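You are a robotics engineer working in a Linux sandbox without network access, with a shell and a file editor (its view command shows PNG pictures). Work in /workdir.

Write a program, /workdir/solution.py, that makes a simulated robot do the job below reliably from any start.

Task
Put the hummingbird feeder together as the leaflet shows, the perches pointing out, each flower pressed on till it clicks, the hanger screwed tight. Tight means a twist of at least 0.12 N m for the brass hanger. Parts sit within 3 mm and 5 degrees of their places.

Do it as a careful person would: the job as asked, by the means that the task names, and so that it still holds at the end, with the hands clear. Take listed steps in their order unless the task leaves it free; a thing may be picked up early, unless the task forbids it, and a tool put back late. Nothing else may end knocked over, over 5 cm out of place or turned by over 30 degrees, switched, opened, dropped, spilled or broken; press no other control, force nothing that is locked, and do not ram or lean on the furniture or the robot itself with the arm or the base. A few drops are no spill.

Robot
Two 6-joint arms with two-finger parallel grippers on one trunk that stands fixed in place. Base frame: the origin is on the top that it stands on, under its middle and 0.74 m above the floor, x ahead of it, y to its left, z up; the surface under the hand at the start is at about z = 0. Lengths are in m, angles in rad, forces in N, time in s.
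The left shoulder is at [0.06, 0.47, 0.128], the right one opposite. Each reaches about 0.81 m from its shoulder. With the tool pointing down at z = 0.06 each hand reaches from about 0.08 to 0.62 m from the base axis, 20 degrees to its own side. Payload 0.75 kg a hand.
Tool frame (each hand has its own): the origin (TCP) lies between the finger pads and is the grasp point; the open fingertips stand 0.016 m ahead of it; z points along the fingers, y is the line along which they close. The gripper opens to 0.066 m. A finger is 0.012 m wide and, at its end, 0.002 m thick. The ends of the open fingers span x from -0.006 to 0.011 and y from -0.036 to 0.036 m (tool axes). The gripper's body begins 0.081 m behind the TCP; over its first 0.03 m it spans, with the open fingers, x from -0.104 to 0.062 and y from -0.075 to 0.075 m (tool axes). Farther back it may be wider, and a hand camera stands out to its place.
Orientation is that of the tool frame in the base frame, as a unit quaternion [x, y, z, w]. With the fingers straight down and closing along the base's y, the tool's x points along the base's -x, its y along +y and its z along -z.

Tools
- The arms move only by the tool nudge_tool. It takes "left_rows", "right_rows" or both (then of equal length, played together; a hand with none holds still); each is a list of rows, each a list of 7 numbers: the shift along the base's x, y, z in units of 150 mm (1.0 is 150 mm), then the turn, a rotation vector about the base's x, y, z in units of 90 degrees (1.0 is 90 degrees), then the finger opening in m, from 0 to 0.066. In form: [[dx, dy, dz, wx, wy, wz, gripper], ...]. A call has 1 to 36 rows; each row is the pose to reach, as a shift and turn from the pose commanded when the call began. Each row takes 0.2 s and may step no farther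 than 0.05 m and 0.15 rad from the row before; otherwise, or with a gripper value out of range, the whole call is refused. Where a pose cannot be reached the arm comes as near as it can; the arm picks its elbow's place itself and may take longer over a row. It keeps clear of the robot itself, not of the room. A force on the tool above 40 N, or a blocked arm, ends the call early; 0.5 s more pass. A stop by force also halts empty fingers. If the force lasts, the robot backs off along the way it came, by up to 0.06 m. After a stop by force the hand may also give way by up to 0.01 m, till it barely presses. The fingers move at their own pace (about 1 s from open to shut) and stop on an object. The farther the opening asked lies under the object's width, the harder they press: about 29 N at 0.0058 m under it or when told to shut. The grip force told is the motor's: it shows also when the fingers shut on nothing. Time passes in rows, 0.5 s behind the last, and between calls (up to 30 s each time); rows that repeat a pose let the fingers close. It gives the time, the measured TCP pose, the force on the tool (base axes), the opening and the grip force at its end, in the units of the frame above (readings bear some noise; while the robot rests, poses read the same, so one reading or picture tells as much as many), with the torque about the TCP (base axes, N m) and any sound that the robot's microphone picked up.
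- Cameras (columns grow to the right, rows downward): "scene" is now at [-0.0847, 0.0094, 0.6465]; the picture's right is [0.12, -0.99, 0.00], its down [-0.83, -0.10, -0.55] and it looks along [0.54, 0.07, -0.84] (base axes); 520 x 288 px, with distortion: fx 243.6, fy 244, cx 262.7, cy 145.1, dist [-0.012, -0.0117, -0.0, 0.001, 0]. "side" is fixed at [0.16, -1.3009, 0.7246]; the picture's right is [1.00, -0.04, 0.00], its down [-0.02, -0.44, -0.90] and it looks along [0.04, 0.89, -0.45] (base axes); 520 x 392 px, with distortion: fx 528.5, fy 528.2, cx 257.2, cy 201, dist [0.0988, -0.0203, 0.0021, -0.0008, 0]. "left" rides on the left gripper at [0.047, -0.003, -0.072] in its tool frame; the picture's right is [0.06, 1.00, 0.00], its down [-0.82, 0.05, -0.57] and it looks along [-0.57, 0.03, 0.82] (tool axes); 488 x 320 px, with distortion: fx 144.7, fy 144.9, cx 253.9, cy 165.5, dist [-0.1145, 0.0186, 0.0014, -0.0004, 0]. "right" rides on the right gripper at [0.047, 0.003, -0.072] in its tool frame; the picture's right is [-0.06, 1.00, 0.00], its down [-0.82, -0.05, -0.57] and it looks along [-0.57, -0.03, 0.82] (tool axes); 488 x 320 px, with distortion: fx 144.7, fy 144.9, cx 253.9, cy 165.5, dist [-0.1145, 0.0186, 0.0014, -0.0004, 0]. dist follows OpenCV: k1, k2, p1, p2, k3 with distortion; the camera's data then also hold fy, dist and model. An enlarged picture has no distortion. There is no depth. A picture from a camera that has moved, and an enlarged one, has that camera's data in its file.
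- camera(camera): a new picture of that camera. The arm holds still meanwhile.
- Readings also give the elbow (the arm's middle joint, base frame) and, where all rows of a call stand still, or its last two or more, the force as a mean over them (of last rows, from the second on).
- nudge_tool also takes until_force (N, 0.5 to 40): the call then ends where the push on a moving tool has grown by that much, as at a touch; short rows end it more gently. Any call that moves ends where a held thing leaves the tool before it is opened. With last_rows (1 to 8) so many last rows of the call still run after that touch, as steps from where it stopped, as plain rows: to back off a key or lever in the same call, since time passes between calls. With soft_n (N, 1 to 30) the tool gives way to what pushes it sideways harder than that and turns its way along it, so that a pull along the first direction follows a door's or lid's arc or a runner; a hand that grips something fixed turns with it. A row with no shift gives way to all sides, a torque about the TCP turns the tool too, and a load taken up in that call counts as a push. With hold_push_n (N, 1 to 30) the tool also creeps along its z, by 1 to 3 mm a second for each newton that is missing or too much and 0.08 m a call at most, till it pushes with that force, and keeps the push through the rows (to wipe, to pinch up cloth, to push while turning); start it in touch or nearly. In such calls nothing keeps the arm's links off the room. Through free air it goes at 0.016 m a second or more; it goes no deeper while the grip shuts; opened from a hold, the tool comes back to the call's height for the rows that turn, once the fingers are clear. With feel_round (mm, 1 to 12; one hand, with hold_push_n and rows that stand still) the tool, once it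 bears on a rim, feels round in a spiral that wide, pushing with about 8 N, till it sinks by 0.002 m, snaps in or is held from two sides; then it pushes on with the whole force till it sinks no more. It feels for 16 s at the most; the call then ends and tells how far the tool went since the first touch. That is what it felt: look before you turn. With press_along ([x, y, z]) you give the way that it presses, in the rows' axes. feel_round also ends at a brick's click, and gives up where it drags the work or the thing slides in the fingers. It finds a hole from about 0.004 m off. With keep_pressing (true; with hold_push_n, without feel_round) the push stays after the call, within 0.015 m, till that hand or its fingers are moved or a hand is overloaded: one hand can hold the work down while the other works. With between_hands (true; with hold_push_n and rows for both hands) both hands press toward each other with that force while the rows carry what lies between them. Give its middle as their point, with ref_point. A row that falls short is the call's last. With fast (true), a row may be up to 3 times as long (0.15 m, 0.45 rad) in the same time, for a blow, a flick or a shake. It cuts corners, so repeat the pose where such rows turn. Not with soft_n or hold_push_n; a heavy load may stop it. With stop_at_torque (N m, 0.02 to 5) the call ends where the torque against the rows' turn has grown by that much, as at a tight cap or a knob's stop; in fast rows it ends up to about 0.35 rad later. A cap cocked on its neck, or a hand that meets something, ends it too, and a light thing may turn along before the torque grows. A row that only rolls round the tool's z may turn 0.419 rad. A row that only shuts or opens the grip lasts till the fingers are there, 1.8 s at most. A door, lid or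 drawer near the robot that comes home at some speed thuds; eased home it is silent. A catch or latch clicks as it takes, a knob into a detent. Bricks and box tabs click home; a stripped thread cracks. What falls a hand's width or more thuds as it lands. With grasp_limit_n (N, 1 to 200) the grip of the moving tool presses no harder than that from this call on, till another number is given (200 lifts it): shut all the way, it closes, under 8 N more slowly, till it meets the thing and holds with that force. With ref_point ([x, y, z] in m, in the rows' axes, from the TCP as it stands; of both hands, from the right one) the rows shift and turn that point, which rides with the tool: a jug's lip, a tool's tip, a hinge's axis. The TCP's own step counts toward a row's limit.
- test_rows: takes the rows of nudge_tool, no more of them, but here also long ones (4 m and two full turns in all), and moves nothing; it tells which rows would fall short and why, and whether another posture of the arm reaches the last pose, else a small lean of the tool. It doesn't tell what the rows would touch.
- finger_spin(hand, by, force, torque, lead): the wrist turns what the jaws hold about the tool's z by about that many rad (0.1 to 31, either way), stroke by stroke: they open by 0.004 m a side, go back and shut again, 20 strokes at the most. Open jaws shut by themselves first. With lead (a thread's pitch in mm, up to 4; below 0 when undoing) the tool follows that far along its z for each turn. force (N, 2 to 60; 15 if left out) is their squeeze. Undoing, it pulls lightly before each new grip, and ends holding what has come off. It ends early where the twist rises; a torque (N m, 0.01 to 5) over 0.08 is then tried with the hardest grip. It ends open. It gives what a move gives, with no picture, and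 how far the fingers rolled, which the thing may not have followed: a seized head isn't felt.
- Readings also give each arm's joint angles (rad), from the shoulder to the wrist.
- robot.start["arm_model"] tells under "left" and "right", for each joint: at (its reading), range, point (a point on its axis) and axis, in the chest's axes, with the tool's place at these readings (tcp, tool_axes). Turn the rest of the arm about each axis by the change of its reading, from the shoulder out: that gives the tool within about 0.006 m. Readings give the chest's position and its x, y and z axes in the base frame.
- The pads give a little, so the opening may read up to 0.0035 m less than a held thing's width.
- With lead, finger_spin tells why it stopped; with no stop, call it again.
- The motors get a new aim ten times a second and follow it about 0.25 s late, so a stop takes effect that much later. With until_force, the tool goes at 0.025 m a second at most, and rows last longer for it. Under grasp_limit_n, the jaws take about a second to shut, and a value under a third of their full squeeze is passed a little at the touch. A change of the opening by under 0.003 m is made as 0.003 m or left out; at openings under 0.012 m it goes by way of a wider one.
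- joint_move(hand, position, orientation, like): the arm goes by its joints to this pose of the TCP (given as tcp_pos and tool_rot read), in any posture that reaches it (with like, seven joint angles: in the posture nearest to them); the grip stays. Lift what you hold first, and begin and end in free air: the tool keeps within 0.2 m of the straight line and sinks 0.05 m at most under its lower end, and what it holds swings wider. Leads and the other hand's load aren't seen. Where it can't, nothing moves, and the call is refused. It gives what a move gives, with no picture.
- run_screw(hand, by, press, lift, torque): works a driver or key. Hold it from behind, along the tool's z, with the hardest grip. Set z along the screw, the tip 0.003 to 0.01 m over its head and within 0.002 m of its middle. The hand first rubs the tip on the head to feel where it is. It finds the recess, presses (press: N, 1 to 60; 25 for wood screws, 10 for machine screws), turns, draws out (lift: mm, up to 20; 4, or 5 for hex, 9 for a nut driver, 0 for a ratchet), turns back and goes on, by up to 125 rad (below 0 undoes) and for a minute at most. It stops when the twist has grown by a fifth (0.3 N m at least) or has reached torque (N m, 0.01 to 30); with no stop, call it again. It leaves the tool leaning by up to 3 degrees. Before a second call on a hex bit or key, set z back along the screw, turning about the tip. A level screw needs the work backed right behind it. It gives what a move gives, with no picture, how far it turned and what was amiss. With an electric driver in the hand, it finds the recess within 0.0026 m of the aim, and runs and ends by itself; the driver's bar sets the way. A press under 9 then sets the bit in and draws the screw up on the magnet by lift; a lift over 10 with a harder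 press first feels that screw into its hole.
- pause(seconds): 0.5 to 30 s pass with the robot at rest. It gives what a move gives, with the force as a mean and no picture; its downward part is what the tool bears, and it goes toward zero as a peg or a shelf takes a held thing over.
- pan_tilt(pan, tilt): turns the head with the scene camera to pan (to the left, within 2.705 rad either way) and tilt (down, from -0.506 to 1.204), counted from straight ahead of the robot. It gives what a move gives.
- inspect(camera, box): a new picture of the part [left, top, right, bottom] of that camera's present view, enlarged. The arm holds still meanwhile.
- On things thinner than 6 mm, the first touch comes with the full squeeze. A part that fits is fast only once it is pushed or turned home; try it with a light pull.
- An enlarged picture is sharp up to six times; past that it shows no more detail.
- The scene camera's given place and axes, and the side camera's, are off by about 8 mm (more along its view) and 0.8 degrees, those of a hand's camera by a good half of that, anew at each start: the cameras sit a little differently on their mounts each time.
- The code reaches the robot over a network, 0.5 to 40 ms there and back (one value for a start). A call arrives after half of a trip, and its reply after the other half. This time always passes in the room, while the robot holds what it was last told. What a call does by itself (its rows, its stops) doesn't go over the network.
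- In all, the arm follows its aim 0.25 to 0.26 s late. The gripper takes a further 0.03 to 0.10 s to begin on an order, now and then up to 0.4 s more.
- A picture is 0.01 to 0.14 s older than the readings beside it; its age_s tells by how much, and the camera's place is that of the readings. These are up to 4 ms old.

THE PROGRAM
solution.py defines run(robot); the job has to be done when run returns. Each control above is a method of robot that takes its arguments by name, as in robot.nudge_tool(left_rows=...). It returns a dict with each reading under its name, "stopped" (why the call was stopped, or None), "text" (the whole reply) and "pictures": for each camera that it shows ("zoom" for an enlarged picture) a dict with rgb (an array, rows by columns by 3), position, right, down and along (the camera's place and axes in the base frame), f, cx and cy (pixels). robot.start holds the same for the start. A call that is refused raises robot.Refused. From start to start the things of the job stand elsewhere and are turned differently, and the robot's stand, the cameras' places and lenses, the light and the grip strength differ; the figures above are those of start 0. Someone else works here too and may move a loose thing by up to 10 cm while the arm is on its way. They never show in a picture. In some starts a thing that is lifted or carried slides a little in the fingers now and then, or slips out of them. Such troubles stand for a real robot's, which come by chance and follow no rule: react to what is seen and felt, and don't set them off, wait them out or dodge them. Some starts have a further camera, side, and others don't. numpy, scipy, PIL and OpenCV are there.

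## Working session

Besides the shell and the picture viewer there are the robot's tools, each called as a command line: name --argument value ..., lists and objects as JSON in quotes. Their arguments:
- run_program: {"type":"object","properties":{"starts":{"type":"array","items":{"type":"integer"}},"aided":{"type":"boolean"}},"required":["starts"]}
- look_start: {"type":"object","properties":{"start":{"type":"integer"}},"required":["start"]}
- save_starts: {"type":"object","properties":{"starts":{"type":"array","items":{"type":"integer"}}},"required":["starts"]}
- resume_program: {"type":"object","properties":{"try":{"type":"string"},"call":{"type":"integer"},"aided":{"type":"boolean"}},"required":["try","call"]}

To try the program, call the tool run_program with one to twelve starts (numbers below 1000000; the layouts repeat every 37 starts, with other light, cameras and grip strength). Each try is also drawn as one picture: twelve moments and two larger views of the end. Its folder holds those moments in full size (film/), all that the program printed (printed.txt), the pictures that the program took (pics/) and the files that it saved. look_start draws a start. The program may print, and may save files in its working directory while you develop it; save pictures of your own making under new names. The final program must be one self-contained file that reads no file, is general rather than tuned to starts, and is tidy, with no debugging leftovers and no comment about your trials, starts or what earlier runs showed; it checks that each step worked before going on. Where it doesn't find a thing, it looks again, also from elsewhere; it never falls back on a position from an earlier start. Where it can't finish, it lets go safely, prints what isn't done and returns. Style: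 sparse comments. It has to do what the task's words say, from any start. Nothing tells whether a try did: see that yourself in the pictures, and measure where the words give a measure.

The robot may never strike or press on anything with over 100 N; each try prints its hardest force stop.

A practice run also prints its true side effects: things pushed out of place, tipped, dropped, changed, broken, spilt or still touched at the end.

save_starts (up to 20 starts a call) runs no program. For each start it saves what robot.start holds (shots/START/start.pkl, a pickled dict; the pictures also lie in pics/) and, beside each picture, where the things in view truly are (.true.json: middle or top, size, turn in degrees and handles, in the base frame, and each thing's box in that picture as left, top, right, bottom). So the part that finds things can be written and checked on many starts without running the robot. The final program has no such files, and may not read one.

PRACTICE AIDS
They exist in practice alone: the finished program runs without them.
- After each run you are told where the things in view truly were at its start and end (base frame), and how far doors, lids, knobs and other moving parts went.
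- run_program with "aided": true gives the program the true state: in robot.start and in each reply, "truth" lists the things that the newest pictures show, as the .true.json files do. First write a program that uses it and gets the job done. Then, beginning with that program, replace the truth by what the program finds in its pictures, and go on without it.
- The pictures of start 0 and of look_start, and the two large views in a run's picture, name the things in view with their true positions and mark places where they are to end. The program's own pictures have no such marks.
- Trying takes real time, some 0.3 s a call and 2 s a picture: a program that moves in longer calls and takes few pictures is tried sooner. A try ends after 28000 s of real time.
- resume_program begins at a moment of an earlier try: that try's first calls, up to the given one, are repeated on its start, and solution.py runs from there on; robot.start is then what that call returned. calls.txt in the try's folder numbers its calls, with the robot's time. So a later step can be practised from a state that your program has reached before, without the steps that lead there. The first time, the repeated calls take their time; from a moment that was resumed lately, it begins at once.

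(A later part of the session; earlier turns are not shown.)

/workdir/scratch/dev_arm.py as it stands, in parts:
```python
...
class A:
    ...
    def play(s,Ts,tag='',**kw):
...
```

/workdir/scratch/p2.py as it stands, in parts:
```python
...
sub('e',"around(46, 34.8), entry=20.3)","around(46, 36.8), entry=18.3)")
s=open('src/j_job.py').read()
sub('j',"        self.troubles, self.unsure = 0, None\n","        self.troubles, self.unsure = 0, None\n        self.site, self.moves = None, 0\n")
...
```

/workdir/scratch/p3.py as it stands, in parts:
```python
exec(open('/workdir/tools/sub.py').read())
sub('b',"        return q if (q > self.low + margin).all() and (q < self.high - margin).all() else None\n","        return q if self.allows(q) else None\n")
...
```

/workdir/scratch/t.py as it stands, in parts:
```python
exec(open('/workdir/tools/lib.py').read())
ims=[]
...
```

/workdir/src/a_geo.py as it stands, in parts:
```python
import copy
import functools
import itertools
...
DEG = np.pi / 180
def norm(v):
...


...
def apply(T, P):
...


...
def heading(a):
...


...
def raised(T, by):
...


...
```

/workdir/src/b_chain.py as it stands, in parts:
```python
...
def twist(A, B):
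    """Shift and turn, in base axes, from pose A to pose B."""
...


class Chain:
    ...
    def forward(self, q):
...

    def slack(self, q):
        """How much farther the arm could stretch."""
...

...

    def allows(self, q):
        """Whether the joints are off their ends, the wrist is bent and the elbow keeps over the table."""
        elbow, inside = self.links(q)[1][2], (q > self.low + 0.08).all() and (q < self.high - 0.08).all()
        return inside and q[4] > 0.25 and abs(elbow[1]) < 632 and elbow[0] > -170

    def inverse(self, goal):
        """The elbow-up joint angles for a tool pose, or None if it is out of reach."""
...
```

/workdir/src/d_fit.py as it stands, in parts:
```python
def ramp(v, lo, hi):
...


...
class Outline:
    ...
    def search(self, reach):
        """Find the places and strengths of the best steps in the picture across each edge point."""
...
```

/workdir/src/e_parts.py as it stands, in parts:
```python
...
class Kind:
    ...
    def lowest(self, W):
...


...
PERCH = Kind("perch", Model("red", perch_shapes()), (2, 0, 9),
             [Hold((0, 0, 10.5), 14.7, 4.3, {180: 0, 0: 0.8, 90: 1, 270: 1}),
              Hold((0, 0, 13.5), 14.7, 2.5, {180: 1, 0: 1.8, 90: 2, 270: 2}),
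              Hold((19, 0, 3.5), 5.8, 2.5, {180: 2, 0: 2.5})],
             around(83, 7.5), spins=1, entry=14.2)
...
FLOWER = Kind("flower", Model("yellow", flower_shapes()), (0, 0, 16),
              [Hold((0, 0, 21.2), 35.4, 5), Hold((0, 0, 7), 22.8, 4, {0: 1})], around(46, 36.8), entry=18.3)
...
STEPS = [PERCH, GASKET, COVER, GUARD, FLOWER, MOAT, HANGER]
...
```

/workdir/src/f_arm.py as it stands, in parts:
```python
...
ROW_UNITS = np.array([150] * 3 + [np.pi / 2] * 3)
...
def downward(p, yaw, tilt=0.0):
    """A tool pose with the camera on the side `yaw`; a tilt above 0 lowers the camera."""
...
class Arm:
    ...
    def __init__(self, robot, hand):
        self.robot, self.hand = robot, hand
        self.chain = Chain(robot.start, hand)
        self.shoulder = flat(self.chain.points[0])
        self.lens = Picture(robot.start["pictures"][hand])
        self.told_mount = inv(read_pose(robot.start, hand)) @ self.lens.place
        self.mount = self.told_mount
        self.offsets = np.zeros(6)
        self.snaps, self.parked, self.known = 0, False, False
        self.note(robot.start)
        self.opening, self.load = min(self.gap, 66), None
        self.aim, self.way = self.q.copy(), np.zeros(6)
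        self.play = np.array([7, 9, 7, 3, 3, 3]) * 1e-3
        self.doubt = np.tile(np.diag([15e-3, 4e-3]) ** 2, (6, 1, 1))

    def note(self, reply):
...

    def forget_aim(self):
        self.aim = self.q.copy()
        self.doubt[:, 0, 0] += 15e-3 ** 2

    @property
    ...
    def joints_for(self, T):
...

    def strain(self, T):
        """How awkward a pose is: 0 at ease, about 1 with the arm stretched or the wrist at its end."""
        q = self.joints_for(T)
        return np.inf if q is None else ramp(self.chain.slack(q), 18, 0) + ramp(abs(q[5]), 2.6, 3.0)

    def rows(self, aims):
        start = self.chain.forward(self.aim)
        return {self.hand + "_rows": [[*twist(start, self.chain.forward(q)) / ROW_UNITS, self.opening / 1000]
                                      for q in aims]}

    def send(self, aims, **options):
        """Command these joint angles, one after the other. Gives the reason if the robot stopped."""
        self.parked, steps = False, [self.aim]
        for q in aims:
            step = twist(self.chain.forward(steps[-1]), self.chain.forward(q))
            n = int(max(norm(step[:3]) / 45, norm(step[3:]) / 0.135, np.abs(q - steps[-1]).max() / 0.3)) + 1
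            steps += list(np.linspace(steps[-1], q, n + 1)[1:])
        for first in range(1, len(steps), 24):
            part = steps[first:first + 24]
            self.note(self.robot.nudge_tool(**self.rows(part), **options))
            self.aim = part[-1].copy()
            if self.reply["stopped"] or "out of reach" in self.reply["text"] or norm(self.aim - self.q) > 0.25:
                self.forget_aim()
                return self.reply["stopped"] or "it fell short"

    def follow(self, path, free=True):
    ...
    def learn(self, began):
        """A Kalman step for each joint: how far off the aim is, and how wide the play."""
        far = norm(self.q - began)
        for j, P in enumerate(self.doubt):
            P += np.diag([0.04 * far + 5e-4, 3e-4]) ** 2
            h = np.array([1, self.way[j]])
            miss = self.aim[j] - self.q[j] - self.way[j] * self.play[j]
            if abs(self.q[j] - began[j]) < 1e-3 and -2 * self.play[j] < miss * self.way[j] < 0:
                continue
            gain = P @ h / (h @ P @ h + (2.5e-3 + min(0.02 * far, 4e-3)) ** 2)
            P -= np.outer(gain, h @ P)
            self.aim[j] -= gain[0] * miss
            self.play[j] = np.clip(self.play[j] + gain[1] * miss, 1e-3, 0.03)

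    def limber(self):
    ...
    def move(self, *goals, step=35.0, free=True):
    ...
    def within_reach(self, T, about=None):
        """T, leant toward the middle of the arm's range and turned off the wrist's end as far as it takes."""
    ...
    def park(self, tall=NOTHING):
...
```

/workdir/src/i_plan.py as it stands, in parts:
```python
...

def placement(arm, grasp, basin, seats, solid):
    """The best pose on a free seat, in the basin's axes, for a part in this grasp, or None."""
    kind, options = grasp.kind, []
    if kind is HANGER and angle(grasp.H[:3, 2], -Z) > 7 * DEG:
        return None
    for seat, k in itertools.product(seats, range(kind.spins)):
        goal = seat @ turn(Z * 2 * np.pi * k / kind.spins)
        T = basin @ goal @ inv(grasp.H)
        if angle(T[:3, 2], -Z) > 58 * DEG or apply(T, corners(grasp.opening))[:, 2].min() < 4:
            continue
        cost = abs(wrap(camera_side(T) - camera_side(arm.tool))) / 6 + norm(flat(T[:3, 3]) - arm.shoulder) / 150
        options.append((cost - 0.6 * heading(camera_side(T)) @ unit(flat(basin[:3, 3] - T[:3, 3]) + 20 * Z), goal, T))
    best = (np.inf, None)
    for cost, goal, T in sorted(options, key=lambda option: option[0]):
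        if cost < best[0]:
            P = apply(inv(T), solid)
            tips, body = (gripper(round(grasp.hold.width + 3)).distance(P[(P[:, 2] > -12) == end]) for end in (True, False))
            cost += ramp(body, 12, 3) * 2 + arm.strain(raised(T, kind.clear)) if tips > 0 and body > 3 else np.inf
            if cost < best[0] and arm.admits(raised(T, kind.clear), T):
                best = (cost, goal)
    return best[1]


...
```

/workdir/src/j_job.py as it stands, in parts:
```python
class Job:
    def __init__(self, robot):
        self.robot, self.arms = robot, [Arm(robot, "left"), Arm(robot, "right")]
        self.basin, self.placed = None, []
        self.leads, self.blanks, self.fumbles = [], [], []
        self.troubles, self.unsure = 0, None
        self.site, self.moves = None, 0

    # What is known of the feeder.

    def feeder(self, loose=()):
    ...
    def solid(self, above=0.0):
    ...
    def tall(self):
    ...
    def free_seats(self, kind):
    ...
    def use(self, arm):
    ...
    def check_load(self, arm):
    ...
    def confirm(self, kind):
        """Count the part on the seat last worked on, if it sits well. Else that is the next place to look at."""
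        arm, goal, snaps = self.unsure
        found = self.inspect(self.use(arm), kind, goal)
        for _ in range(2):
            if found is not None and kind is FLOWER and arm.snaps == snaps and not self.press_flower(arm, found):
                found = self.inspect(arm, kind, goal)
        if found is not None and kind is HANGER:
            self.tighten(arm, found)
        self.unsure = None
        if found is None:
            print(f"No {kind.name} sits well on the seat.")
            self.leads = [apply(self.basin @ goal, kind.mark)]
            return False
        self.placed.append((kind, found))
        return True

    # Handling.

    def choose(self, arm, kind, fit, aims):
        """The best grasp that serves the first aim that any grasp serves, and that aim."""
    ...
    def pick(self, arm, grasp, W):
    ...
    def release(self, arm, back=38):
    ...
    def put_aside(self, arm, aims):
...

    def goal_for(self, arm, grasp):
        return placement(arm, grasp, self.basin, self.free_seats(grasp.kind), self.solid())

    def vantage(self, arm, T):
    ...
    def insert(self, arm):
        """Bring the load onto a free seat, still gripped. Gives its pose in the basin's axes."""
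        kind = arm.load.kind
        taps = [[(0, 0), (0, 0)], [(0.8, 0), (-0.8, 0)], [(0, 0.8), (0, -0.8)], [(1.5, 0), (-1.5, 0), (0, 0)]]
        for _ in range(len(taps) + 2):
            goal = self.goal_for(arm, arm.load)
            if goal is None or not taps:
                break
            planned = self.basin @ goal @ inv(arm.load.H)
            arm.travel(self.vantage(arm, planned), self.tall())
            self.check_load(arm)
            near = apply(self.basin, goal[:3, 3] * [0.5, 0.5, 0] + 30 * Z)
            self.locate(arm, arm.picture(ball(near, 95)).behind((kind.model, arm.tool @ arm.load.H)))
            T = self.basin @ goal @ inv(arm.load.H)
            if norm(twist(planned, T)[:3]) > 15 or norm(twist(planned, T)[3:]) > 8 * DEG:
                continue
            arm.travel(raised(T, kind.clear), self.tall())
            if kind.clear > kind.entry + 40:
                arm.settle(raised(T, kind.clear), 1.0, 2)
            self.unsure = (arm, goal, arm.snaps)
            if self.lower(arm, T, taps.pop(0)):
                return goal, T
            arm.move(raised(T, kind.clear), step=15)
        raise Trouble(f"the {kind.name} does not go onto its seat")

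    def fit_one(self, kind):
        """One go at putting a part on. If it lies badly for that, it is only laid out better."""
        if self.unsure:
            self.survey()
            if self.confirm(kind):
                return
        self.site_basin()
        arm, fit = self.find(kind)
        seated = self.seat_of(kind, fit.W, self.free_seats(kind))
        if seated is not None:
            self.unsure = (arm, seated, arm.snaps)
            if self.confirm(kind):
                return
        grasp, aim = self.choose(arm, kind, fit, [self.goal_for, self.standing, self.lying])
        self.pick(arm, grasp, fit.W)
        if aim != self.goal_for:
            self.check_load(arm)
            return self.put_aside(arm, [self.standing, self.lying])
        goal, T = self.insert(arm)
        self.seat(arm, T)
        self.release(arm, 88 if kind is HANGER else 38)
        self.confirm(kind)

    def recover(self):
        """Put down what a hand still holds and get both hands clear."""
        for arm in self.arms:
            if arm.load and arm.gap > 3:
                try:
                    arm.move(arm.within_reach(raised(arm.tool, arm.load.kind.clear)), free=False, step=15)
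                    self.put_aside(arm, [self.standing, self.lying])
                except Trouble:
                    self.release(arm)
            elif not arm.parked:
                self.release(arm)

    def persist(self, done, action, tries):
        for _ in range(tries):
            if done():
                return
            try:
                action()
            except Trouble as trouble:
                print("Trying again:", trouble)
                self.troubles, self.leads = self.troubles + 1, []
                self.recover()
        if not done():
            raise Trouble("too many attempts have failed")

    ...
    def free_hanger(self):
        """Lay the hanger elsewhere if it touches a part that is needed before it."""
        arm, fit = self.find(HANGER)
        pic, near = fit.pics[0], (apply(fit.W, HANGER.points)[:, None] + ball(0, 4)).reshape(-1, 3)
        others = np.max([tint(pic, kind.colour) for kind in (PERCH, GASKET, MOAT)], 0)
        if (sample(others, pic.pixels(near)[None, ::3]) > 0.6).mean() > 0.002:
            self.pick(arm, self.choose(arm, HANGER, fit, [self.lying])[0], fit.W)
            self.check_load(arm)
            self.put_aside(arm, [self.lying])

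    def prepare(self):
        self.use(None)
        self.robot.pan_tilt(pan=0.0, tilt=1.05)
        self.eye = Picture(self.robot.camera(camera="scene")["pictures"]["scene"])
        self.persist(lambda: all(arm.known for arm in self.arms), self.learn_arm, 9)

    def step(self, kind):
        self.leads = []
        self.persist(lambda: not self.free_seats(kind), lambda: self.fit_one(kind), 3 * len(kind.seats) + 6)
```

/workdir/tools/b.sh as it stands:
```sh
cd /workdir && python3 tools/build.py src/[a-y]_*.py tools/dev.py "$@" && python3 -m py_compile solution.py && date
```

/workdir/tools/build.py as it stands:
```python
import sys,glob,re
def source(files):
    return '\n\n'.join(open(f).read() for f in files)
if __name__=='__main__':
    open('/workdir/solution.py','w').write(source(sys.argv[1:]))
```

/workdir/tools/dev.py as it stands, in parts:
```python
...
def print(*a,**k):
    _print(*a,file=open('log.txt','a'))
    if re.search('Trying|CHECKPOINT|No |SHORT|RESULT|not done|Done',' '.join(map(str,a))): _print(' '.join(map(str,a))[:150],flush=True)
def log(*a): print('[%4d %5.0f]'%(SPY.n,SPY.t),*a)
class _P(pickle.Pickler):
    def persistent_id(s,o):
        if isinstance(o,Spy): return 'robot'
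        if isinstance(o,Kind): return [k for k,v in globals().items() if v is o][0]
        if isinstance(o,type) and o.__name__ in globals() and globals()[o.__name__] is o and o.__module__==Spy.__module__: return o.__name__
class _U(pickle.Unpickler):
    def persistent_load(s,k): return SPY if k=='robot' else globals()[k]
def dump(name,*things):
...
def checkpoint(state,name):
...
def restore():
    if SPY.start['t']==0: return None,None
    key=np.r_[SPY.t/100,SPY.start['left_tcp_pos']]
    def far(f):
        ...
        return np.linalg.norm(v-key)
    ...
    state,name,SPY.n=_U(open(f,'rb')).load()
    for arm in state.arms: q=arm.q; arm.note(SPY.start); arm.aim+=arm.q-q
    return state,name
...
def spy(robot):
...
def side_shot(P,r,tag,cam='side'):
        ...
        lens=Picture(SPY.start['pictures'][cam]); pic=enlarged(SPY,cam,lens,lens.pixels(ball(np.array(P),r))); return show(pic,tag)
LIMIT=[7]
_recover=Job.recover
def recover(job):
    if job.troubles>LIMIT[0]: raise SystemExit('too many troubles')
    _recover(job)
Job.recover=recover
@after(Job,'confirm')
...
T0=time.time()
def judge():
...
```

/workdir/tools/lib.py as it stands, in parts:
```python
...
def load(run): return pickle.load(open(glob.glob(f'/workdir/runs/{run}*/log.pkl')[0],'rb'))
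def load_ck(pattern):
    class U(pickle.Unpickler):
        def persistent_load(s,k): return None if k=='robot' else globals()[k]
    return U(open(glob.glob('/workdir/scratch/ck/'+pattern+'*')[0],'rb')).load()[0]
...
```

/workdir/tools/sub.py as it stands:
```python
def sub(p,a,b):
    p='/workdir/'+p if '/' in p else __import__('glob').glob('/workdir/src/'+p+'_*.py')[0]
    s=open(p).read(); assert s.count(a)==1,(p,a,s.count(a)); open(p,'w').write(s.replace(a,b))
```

```bash
cd /workdir; for s in 2 4; do echo == $s; grep -E "site|set down|Trying|SHORT|No |CHECK|vantage|calibrated|grasp" runs/026_start$s/log.txt | cut -c1-190 | awk '/CHECKPOINT cover/{p=1} p||/site|calibrated/' | head -70; done
```

```text
== 2
[  29    36] calibrated left [ 1.2  0.5  0.1 -4.5  1.3 -3.5] [222.2  95.6   0. ] tilt 0@0 yaw -41 misfits [0.8 1.2 2.  0.9 0.8 2.3 2.8] mount [-1.4  2.3  6.  -0.5  0.3 -0.1]
[  36    42] site [223.2  87.6 -10.2] tilt 0@61 yaw -41 -> [240.  90.   0.] tilt 0@0 yaw -41
[  81    97] calibrated right [-0.1 -0.2  0.1  1.3 -1.  -2.5] [245.   89.1   0. ] tilt 0@0 yaw 51 misfits [4.2 2.3 5.  2.6 1.8 1.1 1.3] mount [-0.7 -4.1  8.1 -0.5 -0.1  0.2]
[ 395   459] CHECKPOINT cover call 395 t 458.8
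[ 404   467]   grasp right goal_for width 14.9 pitch 0 tilt 1 side -82 skew [0. 0. 0.] tests 23
[ 413   477]   vantage [ 0.  0. 45.] tilt 0 side 32 at [209.6  52.6  60.2]
[ 434   500]   vantage [ 0.  0. 45.] tilt 3 side 35 at [208.7  51.8  63.3]
[ 464   531]   grasp right goal_for width 14.9 pitch 12 tilt 11 side 228 skew [0. 0. 0.] tests 23
[ 473   542]   vantage [ 0.  0. 45.] tilt 12 side 117 at [277.4  59.2  62.4]
[ 492   566]   grasp right goal_for width 14.9 pitch 12 tilt 11 side 204 skew [0. 0. 0.] tests 23
[ 499   576]   vantage [ 0.  0. 45.] tilt 12 side 58 at [201.4 113.1  63. ]
[ 501   584]    SHORT it fell short wanted [ 136.1   81.6   69.7   -9.2  144.3 -274.5] q [ 135.8   96.5   45.   -10.1  161.8 -275.4] slack 4
Trying again: the right arm was stopped: it fell short
[ 509   600]   set down [ 363.8 -310.6    2.8] tilt 0@-87 yaw -2
[ 513   604]   grasp right goal_for width 14.9 pitch 12 tilt 11 side 208 skew [0. 0. 0.] tests 23
[ 520   613]   vantage [ 0.  0. 45.] tilt 12 side 51 at [202.2 114.9  62.2]
[ 557   657]   grasp right goal_for width 14.9 pitch 24 tilt 22 side 208 skew [0. 0. 0.] tests 23
[ 566   669]   vantage [-13.7 -20.9  45. ] tilt 24 side 57 at [265.  124.5  60.7]
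[ 593   710] CHECKPOINT bee guard call 593 t 710.2
[ 608   720]   grasp right goal_for width 35.4 pitch 0 tilt 1 side 227 skew [0. 0. 0.] tests 28
[ 620   728]   vantage [-19.3 -15.9  45. ] tilt 1 side 39 at [210.5  57.9  67.3]
[ 643   752]   vantage [-19.3 -15.9  45. ] tilt 1 side 40 at [208.9  58.9  66.9]
[ 674   784]   grasp right goal_for width 35.4 pitch 12 tilt 12 side 257 skew [0. 0. 0.] tests 35
[ 683   795]   vantage [  9.3 -23.2  45. ] tilt 12 side 112 at [276.9  65.5  66.2]
[ 704   823]   grasp right goal_for width 35.4 pitch 24 tilt 24 side 251 skew [0. 0. 0.] tests 35
[ 714   834]   vantage [-23.1  -9.5  45. ] tilt 24 side 22 at [198.7 121.3  66.7]
Trying again: the right arm finds no way to [199. 125. 113.]
[ 726   855]   set down [ 363.2 -312.9    2.1] tilt 0@-122 yaw -50
[ 730   860]   grasp right goal_for width 35.4 pitch 24 tilt 24 side 220 skew [0. 0. 0.] tests 37
[ 739   870]   vantage [-22.7 -10.5  45. ] tilt 24 side 25 at [199.5 124.6  66.4]
[ 766   906]    SHORT it fell short wanted [132.7  78.9  78.4  -1.9 131.9 203.7] q [134.7  95.4  34.8  -5.1 167.3  51.5] slack 1
Trying again: the right arm was stopped: it fell short
[ 787   933]    SHORT stopped in row 3 (ri wanted [132.4  84.1 103.1  -2.3 117.1 204.1] q [133.2  73.4  98.9  -2.2 113.6 204.9] slack 37
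Trying again: the right arm was stopped: stopped in row 3 (right hand): the force on the tool passed its limit at 40 N (the readings are from after the stop); the commanded pose is now the m
[ 815   971]   grasp right goal_for width 35.4 pitch 24 tilt 24 side 198 skew [0. 0. 0.] tests 38
[ 824   983]   vantage [ 0.  0. 45.] tilt 23 side 235 at [269.5 131.4  68.7]
[ 845  1005]   vantage [ 0.  0. 45.] tilt 24 side 235 at [271.6 130.9  68.4]
[ 873  1045] CHECKPOINT flower call 873 t 1045.0
[ 882  1050]   grasp left goal_for width 16 pitch 0 tilt 1 side 175 skew [0. 0. 0.] tests 38
[ 889  1060]   vantage [25.   0.5 58. ] tilt 0 side 181 at [244.7  95.7  89.5]
[ 908  1083] CHECKPOINT ant moat call 908 t 1082.8
== 4
[  29    36] calibrated left [ 3.   0.7 -0.6 -2.8 -4.4  2.2] [295.6  22.3   0. ] tilt 0@0 yaw 8 misfits [1.  1.4 4.5 2.4 1.6 1.2 2.3] mount [ 2.8 -0.8  7.1 -0.2 -0.2 -0.7]
[  36    42] site [284.3  28.8  -6. ] tilt 0@8 yaw 10 -> [200.  30.   0.] tilt 0@0 yaw 47
[  81    96] calibrated right [ 0.9  0.3  0.1 -0.9 -0.4 -3.4] [196.7  66.3   0. ] tilt 0@0 yaw -45 misfits [1.4 1.6 3.  3.9 1.5 2.3 3.8] mount [-0.5  1.5 -2.9 -0.   0.1  0.3]
[  99   111] site [192.8  60.4  -5.1] tilt 0@8 yaw -46 -> [220.  40.   0.] tilt 0@0 yaw -38
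[ 364   412] CHECKPOINT cover call 364 t 412.2
[ 373   418]   grasp right goal_for width 14.9 pitch 0 tilt 1 side 213 skew [0. 0. 0.] tests 13
[ 382   429]   vantage [ 0.  0. 45.] tilt 0 side 155 at [247.   28.1  57.7]
[ 402   451]   grasp right goal_for width 14.9 pitch 0 tilt 1 side 230 skew [0. 0. 0.] tests 13
[ 411   461]   vantage [ 0.  0. 45.] tilt 1 side 32 at [180.9  14.5  60.8]
[ 434   491]   grasp right goal_for width 14.9 pitch 0 tilt 1 side 229 skew [0. 0. 0.] tests 13
[ 442   500]   vantage [ 0.  0. 45.] tilt 1 side -37 at [168.9  83.9  62.4]
[ 460   524]   grasp right goal_for width 14.9 pitch 12 tilt 15 side 196 skew [0. 0. 0.] tests 13
Trying again: the bee guard is not where it was
[ 474   540]   grasp right goal_for width 14.9 pitch 12 tilt 8 side 65 skew [0. 0. 0.] tests 13
[ 484   555]   vantage [ 0.  0. 45.] tilt 12 side 238 at [237.1  94.6  61.3]
[ 486   562]    SHORT it fell short wanted [127.9  78.3  78.9  -5.3 138.1  32.9] q [126.1  87.5  59.3  -2.5 153.6  31.3] slack 14
Trying again: the right arm was stopped: it fell short
[ 495   575]   set down [ 357.7 -358.4   -2.2] tilt 1@-175 yaw 29
[ 499   578]   grasp right goal_for width 14.9 pitch 12 tilt 11 side 194 skew [0. 0. 0.] tests 13
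[ 508   590]   vantage [ 0.  0. 45.] tilt 12 side 51 at [234.1  90.6  63.2]
[ 529   622] CHECKPOINT bee guard call 529 t 622.2
[ 538   629]   grasp right goal_for width 35.4 pitch 0 tilt 0 side 239 skew [0. 0. 0.] tests 13
[ 547   639]   vantage [23.5 -8.5 45. ] tilt 0 side 160 at [246.7  25.4  67.8]
[ 586   688]   grasp right goal_for width 35.4 pitch 0 tilt 0 side 225 skew [0. 0. 0.] tests 13
[ 595   698]   vantage [-18.9 -16.3  45. ] tilt 0 side 41 at [198.5  11.1  64.3]
[ 613   719]   vantage [-18.8 -16.5  45. ] tilt 1 side 41 at [195.   11.7  64.5]
[ 643   751]   grasp right goal_for width 35.4 pitch 0 tilt 0 side 225 skew [0. 0. 0.] tests 13
[ 653   761]   vantage [-70.7 -84.3  45. ] tilt 0 side -40 at [185.4  77.5  67.4]
Trying again: the right arm finds no way to [186.  80. 113.]
[ 666   779]   set down [ 357.3 -360.4   -0. ] tilt 1@-143 yaw 38
[ 670   783]   grasp right goal_for width 35.4 pitch 0 tilt 0 side 200 skew [0. 0. 0.] tests 16
[ 680   793]   vantage [-90.2 -62.9  45. ] tilt 0 side -55 at [187.1  79.5  68. ]
Trying again: the right arm finds no way to [187.  80. 114.]
[ 693   810]   set down [ 356.8 -360.2   -0.4] tilt 1@-168 yaw 38
[ 697   814]   grasp right goal_for width 35.4 pitch 0 tilt 0 side 200 skew [0. 0. 0.] tests 19
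[ 707   824]   vantage [-46.6 -99.7  45. ] tilt 0 side -25 at [186.5  79.5  68.7]
Trying again: the right arm finds no way to [185.  79. 114.]
[ 720   843]   set down [ 354.8 -359.9   -0.2] tilt 0@-179 yaw 38
[ 724   847]   grasp right goal_for width 35.4 pitch 0 tilt 0 side 200 skew [0. 0. 0.] tests 22
[ 733   857]   vantage [-46.5 -99.7  45. ] tilt 0 side -25 at [184.9  79.5  68.5]
Trying again: the right arm finds no way to [184.  80. 114.]
[ 746   876]   set down [ 356.3 -361.7   -0.3] tilt 0@-158 yaw 38
[ 750   880]   grasp right goal_for width 35.4 pitch 0 tilt 0 side 200 skew [0. 0. 0.] tests 25
[ 759   890]   vantage [-24.6   4.3  45. ] tilt 0 side -10 at [186.   78.7  69.4]
Trying again: the right arm finds no way to [187.  79. 115.]
```

```bash
cd /workdir && cat > scratch/exp.py <<'E'
def run(robot):
    robot=spy(robot); job=Job(robot); job.use(None)
    rng=np.random.default_rng(1)
    for arm in job.arms[::-1]:
        c=arm.chain; s=np.sign(arm.shoulder[1])
        def sync(q):
            T=c.forward(q); full=np.insert(q,2,0.0)
            r=robot.joint_move(hand=arm.hand,position=list(T[:3,3]/1000),orientation=list(Rotation.from_matrix(T[:3,:3]).as_quat()),like=list(full))
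            arm.note(r); arm.aim=q.copy(); log('sync',(arm.q-q)*1000,r['stopped'])
        sync(arm.q)
        def go(T,tag=''):
            q=c.inverse(T)
            if q is None: return log('no ik')
            out=[]
            for side in (1,-1):
                r=arm.send([q+side*0.04*np.array([1,-1,1,1,1,1]),q,q]); out.append((arm.q-q)*1000)
                if r: log('STOP',r); sync(q); return
            log(tag,'slack %.0f'%c.slack(q),q*100,'mid',(out[0]+out[1])/2,'half',abs(out[0]-out[1])/2)
        for k in range(8):
            r=rng.uniform(250,540); a=-s*rng.uniform(20,85)*DEG
            go(downward(arm.shoulder+r*heading(a)+Z*rng.uniform(150,250),a+rng.uniform(-2.6,2.6)+np.pi,rng.uniform(-.3,.3)))
        a=-s*70*DEG
        for r in (540,555,565,570,575,580):
            go(downward(arm.shoulder+r*heading(a)+Z*120,a+np.pi),str(r))
        arm.parked=False; arm.park()
E
sh tools/b.sh scratch/exp.py
```

```text
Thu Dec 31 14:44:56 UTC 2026
```

run_program --starts '[2]' --aided true

```text
start 2: the program crashed; ended at 8 s after 4 calls; force stops 0; side effects: none; picture: runs/034_start2/film.png
truly, at the start (base frame, m): nectar basin middle [0.226, 0.091, 0.047], turned -85.0 degrees; feeder perch middle [0.156, 0.281, 0.016], turned 124.0 degrees; feeder perch middle [0.195, 0.43, 0.018], turned 69.0 degrees; feeder perch middle [0.28, 0.346, 0.018], turned -161.0 degrees; feeder perch middle [0.303, 0.432, 0.018], turned 6.0 degrees; basin gasket middle [0.391, 0.314, 0.015], turned -90.0 degrees; feeder cover middle [0.43, -0.236, 0.025], turned -154.0 degrees; bee guard middle [0.249, -0.084, 0.023], turned -170.0 degrees; bee guard middle [0.415, -0.026, 0.013], turned 110.0 degrees; bee guard middle [0.241, -0.041,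 0.023], turned -75.0 degrees; bee guard middle [0.387, -0.107, 0.023], turned 125.0 degrees; ant moat middle [0.373, 0.452, 0.023], turned 34.0 degrees; feeder flower middle [0.108, -0.003, 0.011], turned 46.0 degrees; feeder flower middle [0.125, -0.097, 0.011], turned 4.0 degrees; feeder flower middle [0.138, -0.213, 0.011], turned -128.0 degrees; feeder flower middle [0.205, -0.256, 0.021], turned -146.0 degrees
truly, at the end (base frame, m): nectar basin middle [0.226, 0.091, 0.047], turned -85.0 degrees; feeder perch middle [0.156, 0.281, 0.016], turned 124.0 degrees; feeder perch middle [0.195, 0.43, 0.018], turned 69.0 degrees; feeder perch middle [0.28, 0.346, 0.018], turned -161.0 degrees; feeder perch middle [0.303, 0.432, 0.018], turned 6.0 degrees; basin gasket middle [0.391, 0.314, 0.015], turned -90.0 degrees; feeder cover middle [0.43, -0.236, 0.025], turned -154.0 degrees; bee guard middle [0.249, -0.084, 0.023], turned -170.0 degrees; bee guard middle [0.415, -0.026, 0.013], turned 110.0 degrees; bee guard middle [0.241, -0.041, 0.023], turned -75.0 degrees; bee guard middle [0.387, -0.107, 0.023], turned 125.0 degrees; ant moat middle [0.373, 0.452, 0.023], turned 34.0 degrees; feeder flower middle [0.108, -0.003, 0.011], turned 46.0 degrees; feeder flower middle [0.125, -0.097, 0.011], turned 4.0 degrees; feeder flower middle [0.138, -0.213, 0.011], turned -128.0 degrees; feeder flower middle [0.205, -0.256, 0.021], turned -146.0 degrees
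Traceback (most recent call last):
  File "solution.py", line 2118, in run
    go(downward(arm.shoulder+r*heading(a)+Z*rng.uniform(150,250),a+rng.uniform(-2.6,2.6)+np.pi,rng.uniform(-.3,.3)))
    ~~^^^^^^^^^^^^^^^^^^^^^^^^^^^^^^^^^^^^^^^^^^^^^^^^^^^^^^^^^^^^^^^^^^^^^^^^^^^^^^^^^^^^^^^^^^^^^^^^^^^^^^^^^^^^^^
  File "solution.py", line 2113, in go
    r=arm.send([q+side*0.04*np.array([1,-1,1,1,1,1]),q,q]); out.append((arm.q-q)*1000)
  File "solution.py", line 1998, in h
    t=time.process_time(); r=f(*a,**k); g(r,*a,**k)
                             ~^^^^^^^^
  File "solution.py", line 774, in send
    self.note(self.robot.nudge_tool(**self.rows(part), **options))
              ~~~~~~~~~~~~~~~~~~~~~^^^^^^^^^^^^^^^^^^^^^^^^^^^^^^
  File "solution.py", line 1942, in call
    r=f(**kw); s.n+=1
Refused: row 1 steps farther than a row can; nothing moved
```

```bash
cd /workdir && cut -c1-260 runs/034_start2/log.txt
```

```text
[   3     8] sync [-0.1  3.5  2.4  0.2 -1.4 -0.2] None
```

```bash
cd /workdir && python3 - <<'E'
exec(open('tools/sub.py').read())
sub('f','''        self.parked, steps = False, [self.aim]
        for q in aims:
            step = twist(self.chain.forward(steps[-1]), self.chain.forward(q))
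            n = int(max(norm(step[:3]) / 45, norm(step[3:]) / 0.135, np.abs(q - steps[-1]).max() / 0.3)) + 1
            steps += list(np.linspace(steps[-1], q, n + 1)[1:])
''','''        self.parked, steps = False, [self.aim]
        for q in aims:
            steps += self.chain.steps(steps[-1], q)
''')
sub('b','''    def allows(self, q):''','''    def steps(self, a, b):
        """Joint angles on the way from a to b, none farther from the one before than a row may go."""
        step = twist(self.forward(a), self.forward(b))
        n = int(max(norm(step[:3]) / 45, norm(step[3:]) / 0.135, np.abs(b - a).max() / 0.3)) + 1
        qs = np.linspace(a, b, n + 1)
        return [b] if n == 1 else sum(map(self.steps, qs[:-1], qs[1:]), [])

    def allows(self, q):''')
E
sh tools/b.sh scratch/exp.py
```

```text
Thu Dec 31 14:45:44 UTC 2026
```

run_program --starts '[2]' --aided true

```text
start 2: the program ran to its end; ended at 123 s after 49 calls; force stops 0; side effects: none; picture: runs/035_start2/film.png
truly, at the start (base frame, m): nectar basin middle [0.226, 0.091, 0.047], turned -85.0 degrees; feeder perch middle [0.156, 0.281, 0.016], turned 124.0 degrees; feeder perch middle [0.195, 0.43, 0.018], turned 69.0 degrees; feeder perch middle [0.28, 0.346, 0.018], turned -161.0 degrees; feeder perch middle [0.303, 0.432, 0.018], turned 6.0 degrees; basin gasket middle [0.391, 0.314, 0.015], turned -90.0 degrees; feeder cover middle [0.43, -0.236, 0.025], turned -154.0 degrees; bee guard middle [0.249, -0.084, 0.023], turned -170.0 degrees; bee guard middle [0.415, -0.026, 0.013], turned 110.0 degrees; bee guard middle [0.241, -0.041, 0.023], turned -75.0 degrees; bee guard middle [0.387, -0.107, 0.023], turned 125.0 degrees; ant moat middle [0.373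, 0.452, 0.023], turned 34.0 degrees; feeder flower middle [0.108, -0.003, 0.011], turned 46.0 degrees; feeder flower middle [0.125, -0.097, 0.011], turned 4.0 degrees; feeder flower middle [0.138, -0.213, 0.011], turned -128.0 degrees; feeder flower middle [0.205, -0.256, 0.021], turned -146.0 degrees
truly, at the end (base frame, m): nectar basin middle [0.226, 0.091, 0.047], turned -85.0 degrees; feeder perch middle [0.156, 0.281, 0.016], turned 124.0 degrees; feeder perch middle [0.195, 0.43, 0.018], turned 69.0 degrees; feeder perch middle [0.28, 0.346, 0.018], turned -161.0 degrees; feeder perch middle [0.303, 0.432, 0.018], turned 6.0 degrees; basin gasket middle [0.391, 0.314, 0.015], turned -90.0 degrees; feeder cover middle [0.43, -0.236, 0.025], turned -154.0 degrees; bee guard middle [0.249, -0.084, 0.023], turned -170.0 degrees; bee guard middle [0.415, -0.026, 0.013], turned 110.0 degrees; bee guard middle [0.241, -0.041, 0.023], turned -75.0 degrees; bee guard middle [0.387, -0.107, 0.023], turned 125.0 degrees; ant moat middle [0.373, 0.452, 0.023], turned 34.0 degrees; feeder flower middle [0.108, -0.003, 0.011], turned 46.0 degrees; feeder flower middle [0.125, -0.097, 0.011], turned 4.0 degrees; feeder flower middle [0.138, -0.213, 0.011], turned -128.0 degrees; feeder flower middle [0.205, -0.256, 0.021], turned -146.0 degrees
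```

```bash
cd /workdir && cut -c1-260 runs/035_start2/log.txt
```

```text
[   3     8] sync [-1.1  1.8  2.7  1.  -1.8 -1.2] None
[   6    18]  slack 144 [ 147.     9.8  166.7   -8.9  130.3 -227.1] mid [ 1.9 23.3 -1.8 -1.1  5.   4.1] half [0.7 5.7 3.  3.9 4.2 0.6]
[   8    23]  slack 96 [132.2  23.6 141.2  -6.4 177.1 -22.9] mid [ 4.5 13.2 13.4 -1.5 -2.4  4.1] half [0.6 9.9 8.6 1.2 2.4 4.1]
[  10    27]  slack 58 [ 101.    39.6  117.7  -11.8  158.3 -145.1] mid [ 1.1 16.4  8.6 -2.   3.9  1.3] half [ 2.9 13.8 12.   1.6  0.7  8.1]
[  13    38]  slack 130 [ 42.7   8.7 159.7  14.3 147.4 145.2] mid [-9.4 17.7  7.4  0.5  1.5 -9.9] half [ 5.1  9.8 10.5  0.   2.9  5.7]
[  16    47]  slack 17 [  60.3   58.7   83.    16.1  195.3 -252.2] mid [-0.5 18.9  9.  -2.7  1.7 -0. ] half [ 4.7 10.6  2.2  1.7  6.4 10.3]
[  19    56]  slack 61 [107.8  41.  119.4 -26.8 162.4 187.6] mid [-1.1 25.8  0.9  0.   0.8 -0.8] half [ 6.2 15.9 14.6  3.5  1.3 11.2]
[  21    63]  slack 104 [  44.7   13.   146.1    6.7  154.4 -147.5] mid [-2.1 16.3  6.4 -3.   2.  -1.3] half [ 5.2 12.6 15.1  1.   2.5  9.5]
[  21    63] no ik
[  23    67] 540 slack 20 [122.2  70.7  85.7  -0.  157.9  -0.1] mid [-1.6 20.2 15.6  3.5 -2.8  0.5] half [ 0.3 14.2  6.4  3.9  6.3  1.7]
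[  25    70] 555 slack 6 [122.2  79.6  69.3  -0.  165.3  -0.1] mid [-3.1 29.4 -1.   1.5  3.5  0.6] half [2.3 8.2 0.1 2.  5.7 6.9]
[  25    70] no ik
[  25    70] no ik
[  25    70] no ik
[  25    70] no ik
[  27    75] sync [-2.4  4.4 -1.3 -1.7  0.6 -4.3] None
[  29    81]  slack 86 [ 122.6   22.5  135.3   19.8  151.7 -134.5] mid [ 0.1 16.7  5.  -1.9  7.1  2.8] half [1.  6.5 0.4 5.  5.9 3.3]
[  31    84]  slack 89 [  83.9   17.   137.5   18.   166.1 -191.1] mid [-2.7 13.2 13.5 -3.8  1.2 -2. ] half [ 3.6 15.8 18.9  4.6  5.1  8.2]
[  34    91]  slack 84 [116.   32.  134.6  18.6 149.2 147.3] mid [-1.7 22.3 11.6  2.5 -7.6 -2. ] half [ 4.9 11.   7.3  1.2  2.9  6.6]
[  36    94]  slack 182 [130.8 -28.6 184.6   1.7 157.5 194.6] mid [-3.2  9.1  9.1 -0.1 -1.9 -4.3] half [3.4 2.7 5.5 3.1 2.  4.6]
[  38    98]  slack 170 [ 47.3 -14.4 179.2 -19.2 143.4 127.9] mid [-6.9  2.5 19.1  3.1  4.2 -8.6] half [ 5.   9.7 12.9  2.6  2.5  5.2]
[  40   101]  slack 156 [ 75.6  -7.1 172.6 -27.3 153.8 176.5] mid [ 0.2  8.5  7.1  1.2  5.8 -1. ] half [2.3 6.2 1.5 3.5 8.2 1.2]
[  42   106]  slack 172 [ 88.1 -24.8 180.1   2.1 154.1 -41.7] mid [-1.6 12.9 15.   0.4 -2.5  0.6] half [ 8.9 13.  13.4  1.2  1.1  8.9]
[  44   111]  slack 185 [128.4 -30.4 186.1 -22.1 165.2 185.9] mid [-4.5  8.3  7.   1.7  1.2 -4. ] half [ 5.8  8.3 12.6  1.6  0.8  7.4]
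[  46   116] 540 slack 20 [122.2  70.7  85.6   0.  157.9  -0.1] mid [-4.6 21.9  3.7  0.   6.  -3.2] half [ 0.  13.7 12.5  5.7  2.2  5. ]
[  48   118] 555 slack 6 [122.2  79.6  69.3   0.  165.3  -0.1] mid [-3.6 27.3 -3.9  2.3 11.5 -2.9] half [0.8 9.2 0.7 2.3 6.  6.8]
[  48   118] no ik
[  48   118] no ik
[  48   118] no ik
[  48   118] no ik
```

```bash
cd /workdir
python3 - <<'E'
exec(open('tools/sub.py').read())
sub('f','''        self.aim, self.way = self.q.copy(), np.zeros(6)
        self.play = np.array([7, 9, 7, 3, 3, 3]) * 1e-3
        self.doubt = np.tile(np.diag([15e-3, 4e-3]) ** 2, (6, 1, 1))
''','''        self.sag, self.play = np.array([[0, 16, 8, 0, 2, 0], [7, 9, 7, 3, 3, 3]]) * 1e-3
        self.way, self.doubt = np.zeros(6), np.tile(np.diag([6e-3, 4e-3]) ** 2, (6, 1, 1))
        self.command_present_pose()
''')
sub('f','''    def forget_aim(self):
        self.aim = self.q.copy()
        self.doubt[:, 0, 0] += 15e-3 ** 2
''','''    def command_present_pose(self):
        """Rows count from the commanded pose, so that has to be known. `aim` is that pose with the arm's sag."""
        T, self.aim = self.chain.forward(self.q), self.q + self.sag
        with contextlib.suppress(self.robot.Refused):
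            self.note(self.robot.joint_move(hand=self.hand, position=(T[:3, 3] / 1000).tolist(),
                                            orientation=Rotation.from_matrix(T[:3, :3]).as_quat().tolist(),
                                            like=self.reply[self.hand + "_joint angles"]))
''')
sub('f','''        start = self.chain.forward(self.aim)
        return {self.hand + "_rows": [[*twist(start, self.chain.forward(q)) / ROW_UNITS, self.opening / 1000]
                                      for q in aims]}''','''        start, *poses = (self.chain.forward(q - self.sag) for q in (self.aim, *aims))
        return {self.hand + "_rows": [[*twist(start, T) / ROW_UNITS, self.opening / 1000] for T in poses]}''')
sub('f','''                self.forget_aim()
                return self.reply["stopped"] or "it fell short"
''','''                reason = self.reply["stopped"] or "it fell short"
                self.command_present_pose()
                return reason
''')
sub('f','''how far off the aim is, and how wide the play.''','''how far it sags, and how wide its play is.''')
sub('f','''P += np.diag([0.04 * far + 5e-4, 3e-4]) ** 2''','''P += np.diag([min(0.012 * far, 6e-3) + 5e-4, 3e-4]) ** 2''')
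sub('f','''            self.aim[j] -= gain[0] * miss
''','''            self.aim[j] -= gain[0] * miss
            self.sag[j] -= gain[0] * miss
''')
sub('f','''    def strain(self, T):
        """How awkward a pose is: 0 at ease, about 1 with the arm stretched or the wrist at its end."""
        q = self.joints_for(T)
        return np.inf if q is None else ramp(self.chain.slack(q), 18, 0) + ramp(abs(q[5]), 2.6, 3.0)
''','''    def strain(self, T, slack=0.0):
        """How awkward a pose is: 0 at ease, about 1 with the arm stretched or the wrist at its end."""
        q = self.joints_for(T)
        if q is None or self.chain.slack(q) < slack or abs(q[5]) > 2.97 - slack / 100:
            return np.inf
        return ramp(self.chain.slack(q), 30, 0) + ramp(abs(q[5]), 2.6, 3.0)
''')
sub('a','import copy\n','import contextlib\nimport copy\n')
sub('i','def placement(arm, grasp, basin, seats, solid):','def placement(arm, grasp, basin, seats, solid, slack):')
sub('i','''            cost += ramp(body, 12, 3) * 2 + arm.strain(raised(T, kind.clear)) if tips > 0 and body > 3 else np.inf
''','''            cost += ramp(body, 12, 3) * 2 + arm.strain(raised(T, kind.clear), slack) if tips > 0 and body > 3 else np.inf
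''')
sub('j','''    def goal_for(self, arm, grasp):
        return placement(arm, grasp, self.basin, self.free_seats(grasp.kind), self.solid())
''','''    def goal_for(self, arm, grasp, slack=9):
        return placement(arm, grasp, self.basin, self.free_seats(grasp.kind), self.solid(), slack)
''')
sub('j','''            goal = self.goal_for(arm, arm.load)
''','''            goal = self.goal_for(arm, arm.load, slack=4)
''')
sub('j','''        grasp, aim = self.choose(arm, kind, fit, [self.goal_for, self.standing, self.lying])
        self.pick(arm, grasp, fit.W)
        if aim != self.goal_for:
            self.check_load(arm)
            return self.put_aside(arm, [self.standing, self.lying])
''','''        aside = [self.standing, self.lying]
        grasp, aim = self.choose(arm, kind, fit, [functools.partial(self.goal_for, slack=18), self.goal_for] + aside)
        self.pick(arm, grasp, fit.W)
        if aim in aside:
            self.check_load(arm)
            return self.put_aside(arm, aside)
''')
sub('j','''        for arm in self.arms:
            if arm.load and arm.gap > 3:
                try:
                    arm.move(arm.within_reach(raised(arm.tool, arm.load.kind.clear)), free=False, step=15)
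                    self.put_aside(arm, [self.standing, self.lying])
                except Trouble:
                    self.release(arm)
            elif not arm.parked:
                self.release(arm)
''','''        for arm in self.arms:
            with contextlib.suppress(*self.mishaps):
                if arm.load and arm.gap > 3:
                    arm.move(arm.within_reach(raised(arm.tool, arm.load.kind.clear)), free=False, step=15)
                    self.put_aside(arm, [self.standing, self.lying])
            with contextlib.suppress(*self.mishaps):
                if arm.load or not arm.parked and arm.lowest(arm.tool) < 130:
                    self.release(arm)
''')
sub('j','''            except Trouble as trouble:
                print("Trying again:", trouble)''','''            except self.mishaps as trouble:
                print("Trying again:", trouble)''')
sub('j','''        self.site, self.moves = None, 0
''','''        self.site, self.moves = None, 0
        self.hanger_free, self.silent = False, 0
        self.mishaps = (Trouble, robot.Refused, ValueError, cv2.error)
''')
sub('j','''            self.put_aside(arm, [self.lying])

''','''            self.put_aside(arm, [self.lying])
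        self.hanger_free = True

''')
sub('j','''        self.persist(lambda: all(arm.known for arm in self.arms), self.learn_arm, 9)
''','''        self.persist(lambda: all(arm.known for arm in self.arms), self.learn_arm, 9)
        with contextlib.suppress(Trouble):
            self.persist(lambda: self.hanger_free, self.free_hanger, 3)
''')
sub('j','''        self.placed.append((kind, found))
        return True
''','''        self.placed.append((kind, found))
        self.silent += kind is FLOWER and arm.snaps == snaps
        return True
''')
s=open('src/j_job.py').read()
s+='''
    def review(self, kind):
        """Look at the parts of a kind once more, and put back any that has come off."""
        arm, goals = self.use(self.arms[0]), [goal for other, goal in self.placed if other is kind]
        for goal in goals:
            self.placed = [entry for entry in self.placed if entry[1] is not goal]
            self.unsure = (arm, goal, arm.snaps)
            self.persist(lambda: not self.unsure, lambda: self.confirm(kind), 3)
        self.step(kind)

    def finish(self):
        self.recover()
        for arm in self.arms:
            with contextlib.suppress(*self.mishaps):
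                arm.park(self.tall())
        missing = [f"{len(self.free_seats(kind))} {kind.name}" for kind in STEPS if self.free_seats(kind)]
        if self.silent:
            missing.append(f"{self.silent} flower not heard to click")
        print("Not done: " + ", ".join(missing) if missing else "Done: the feeder is together and the hanger is tight.")
'''
open('src/j_job.py','w').write(s)
open('src/z_run.py','w').write('''def run(robot):
    job = Job(robot)
    try:
        job.prepare()
        for kind in STEPS:
            job.step(kind)
        job.review(PERCH)
    except job.mishaps as trouble:
        print("Giving up:", trouble)
    job.finish()
''')
sub('tools/dev.py',"re.search('Trying|CHECKPOINT|No |SHORT|RESULT|not done|Done',","re.search('Trying|No |RESULT|Not done|Done|Giving',")
sub('tools/dev.py',"""def recover(job):
    if job.troubles""","""def recover(job):
    e=sys.exc_info()[1]
    if e is not None and not isinstance(e,Trouble): print('RESULT exception',repr(e)); print(traceback.format_exc())
    if job.troubles""")
sub('tools/dev.py',"LIMIT=[7]","LIMIT=[12]")
E
cat > scratch/full.py <<'E'
def run(robot):
    robot=spy(robot); job,name=restore()
    names=[k.name for k in STEPS]
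    try:
        if job is None:
            job=Job(robot); job.prepare(); job.use(None); checkpoint(job,"prepared")
        else: job.troubles=0
        for kind in STEPS:
            if job.free_seats(kind): job.step(kind); job.use(None); checkpoint(job,kind.name)
        job.review(PERCH)
    except job.mishaps as trouble:
        print("Giving up:", trouble); print(traceback.format_exc())
    job.finish(); judge(); side_shot(apply(job.basin,60*Z),130,'end','scene'); print('RESULT real %.0f s'%(time.time()-T0))
E
python3 - <<'E'
exec(open('/workdir/tools/sub.py').read())
sub('tools/dev.py',"""        if isinstance(o,Kind): return""","""        if o is getattr(SPY,'Refused',0): return 'Refused'
        if isinstance(o,Kind): return""")
sub('tools/dev.py',"return SPY if k=='robot' else globals()[k]","return SPY if k=='robot' else SPY.Refused if k=='Refused' else globals()[k]")
sub('tools/dev.py',"for arm in state.arms: q=arm.q; arm.note(SPY.start); arm.aim+=arm.q-q","for arm in state.arms: arm.note(SPY.start); arm.command_present_pose()")
sub('tools/lib.py',"""class _U(pickle.Unpickler):
    def persistent_load(s,k): return None if k=='robot' else""","""class _U(pickle.Unpickler):
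    def persistent_load(s,k): return None if k in('robot','Refused') else""")
sub('tools/lib.py',"""        def persistent_load(s,k): return None if k=='robot' else""","""        def persistent_load(s,k): return None if k in('robot','Refused') else""")
E
sh tools/b.sh scratch/full.py
```

```text
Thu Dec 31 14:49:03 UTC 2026
```

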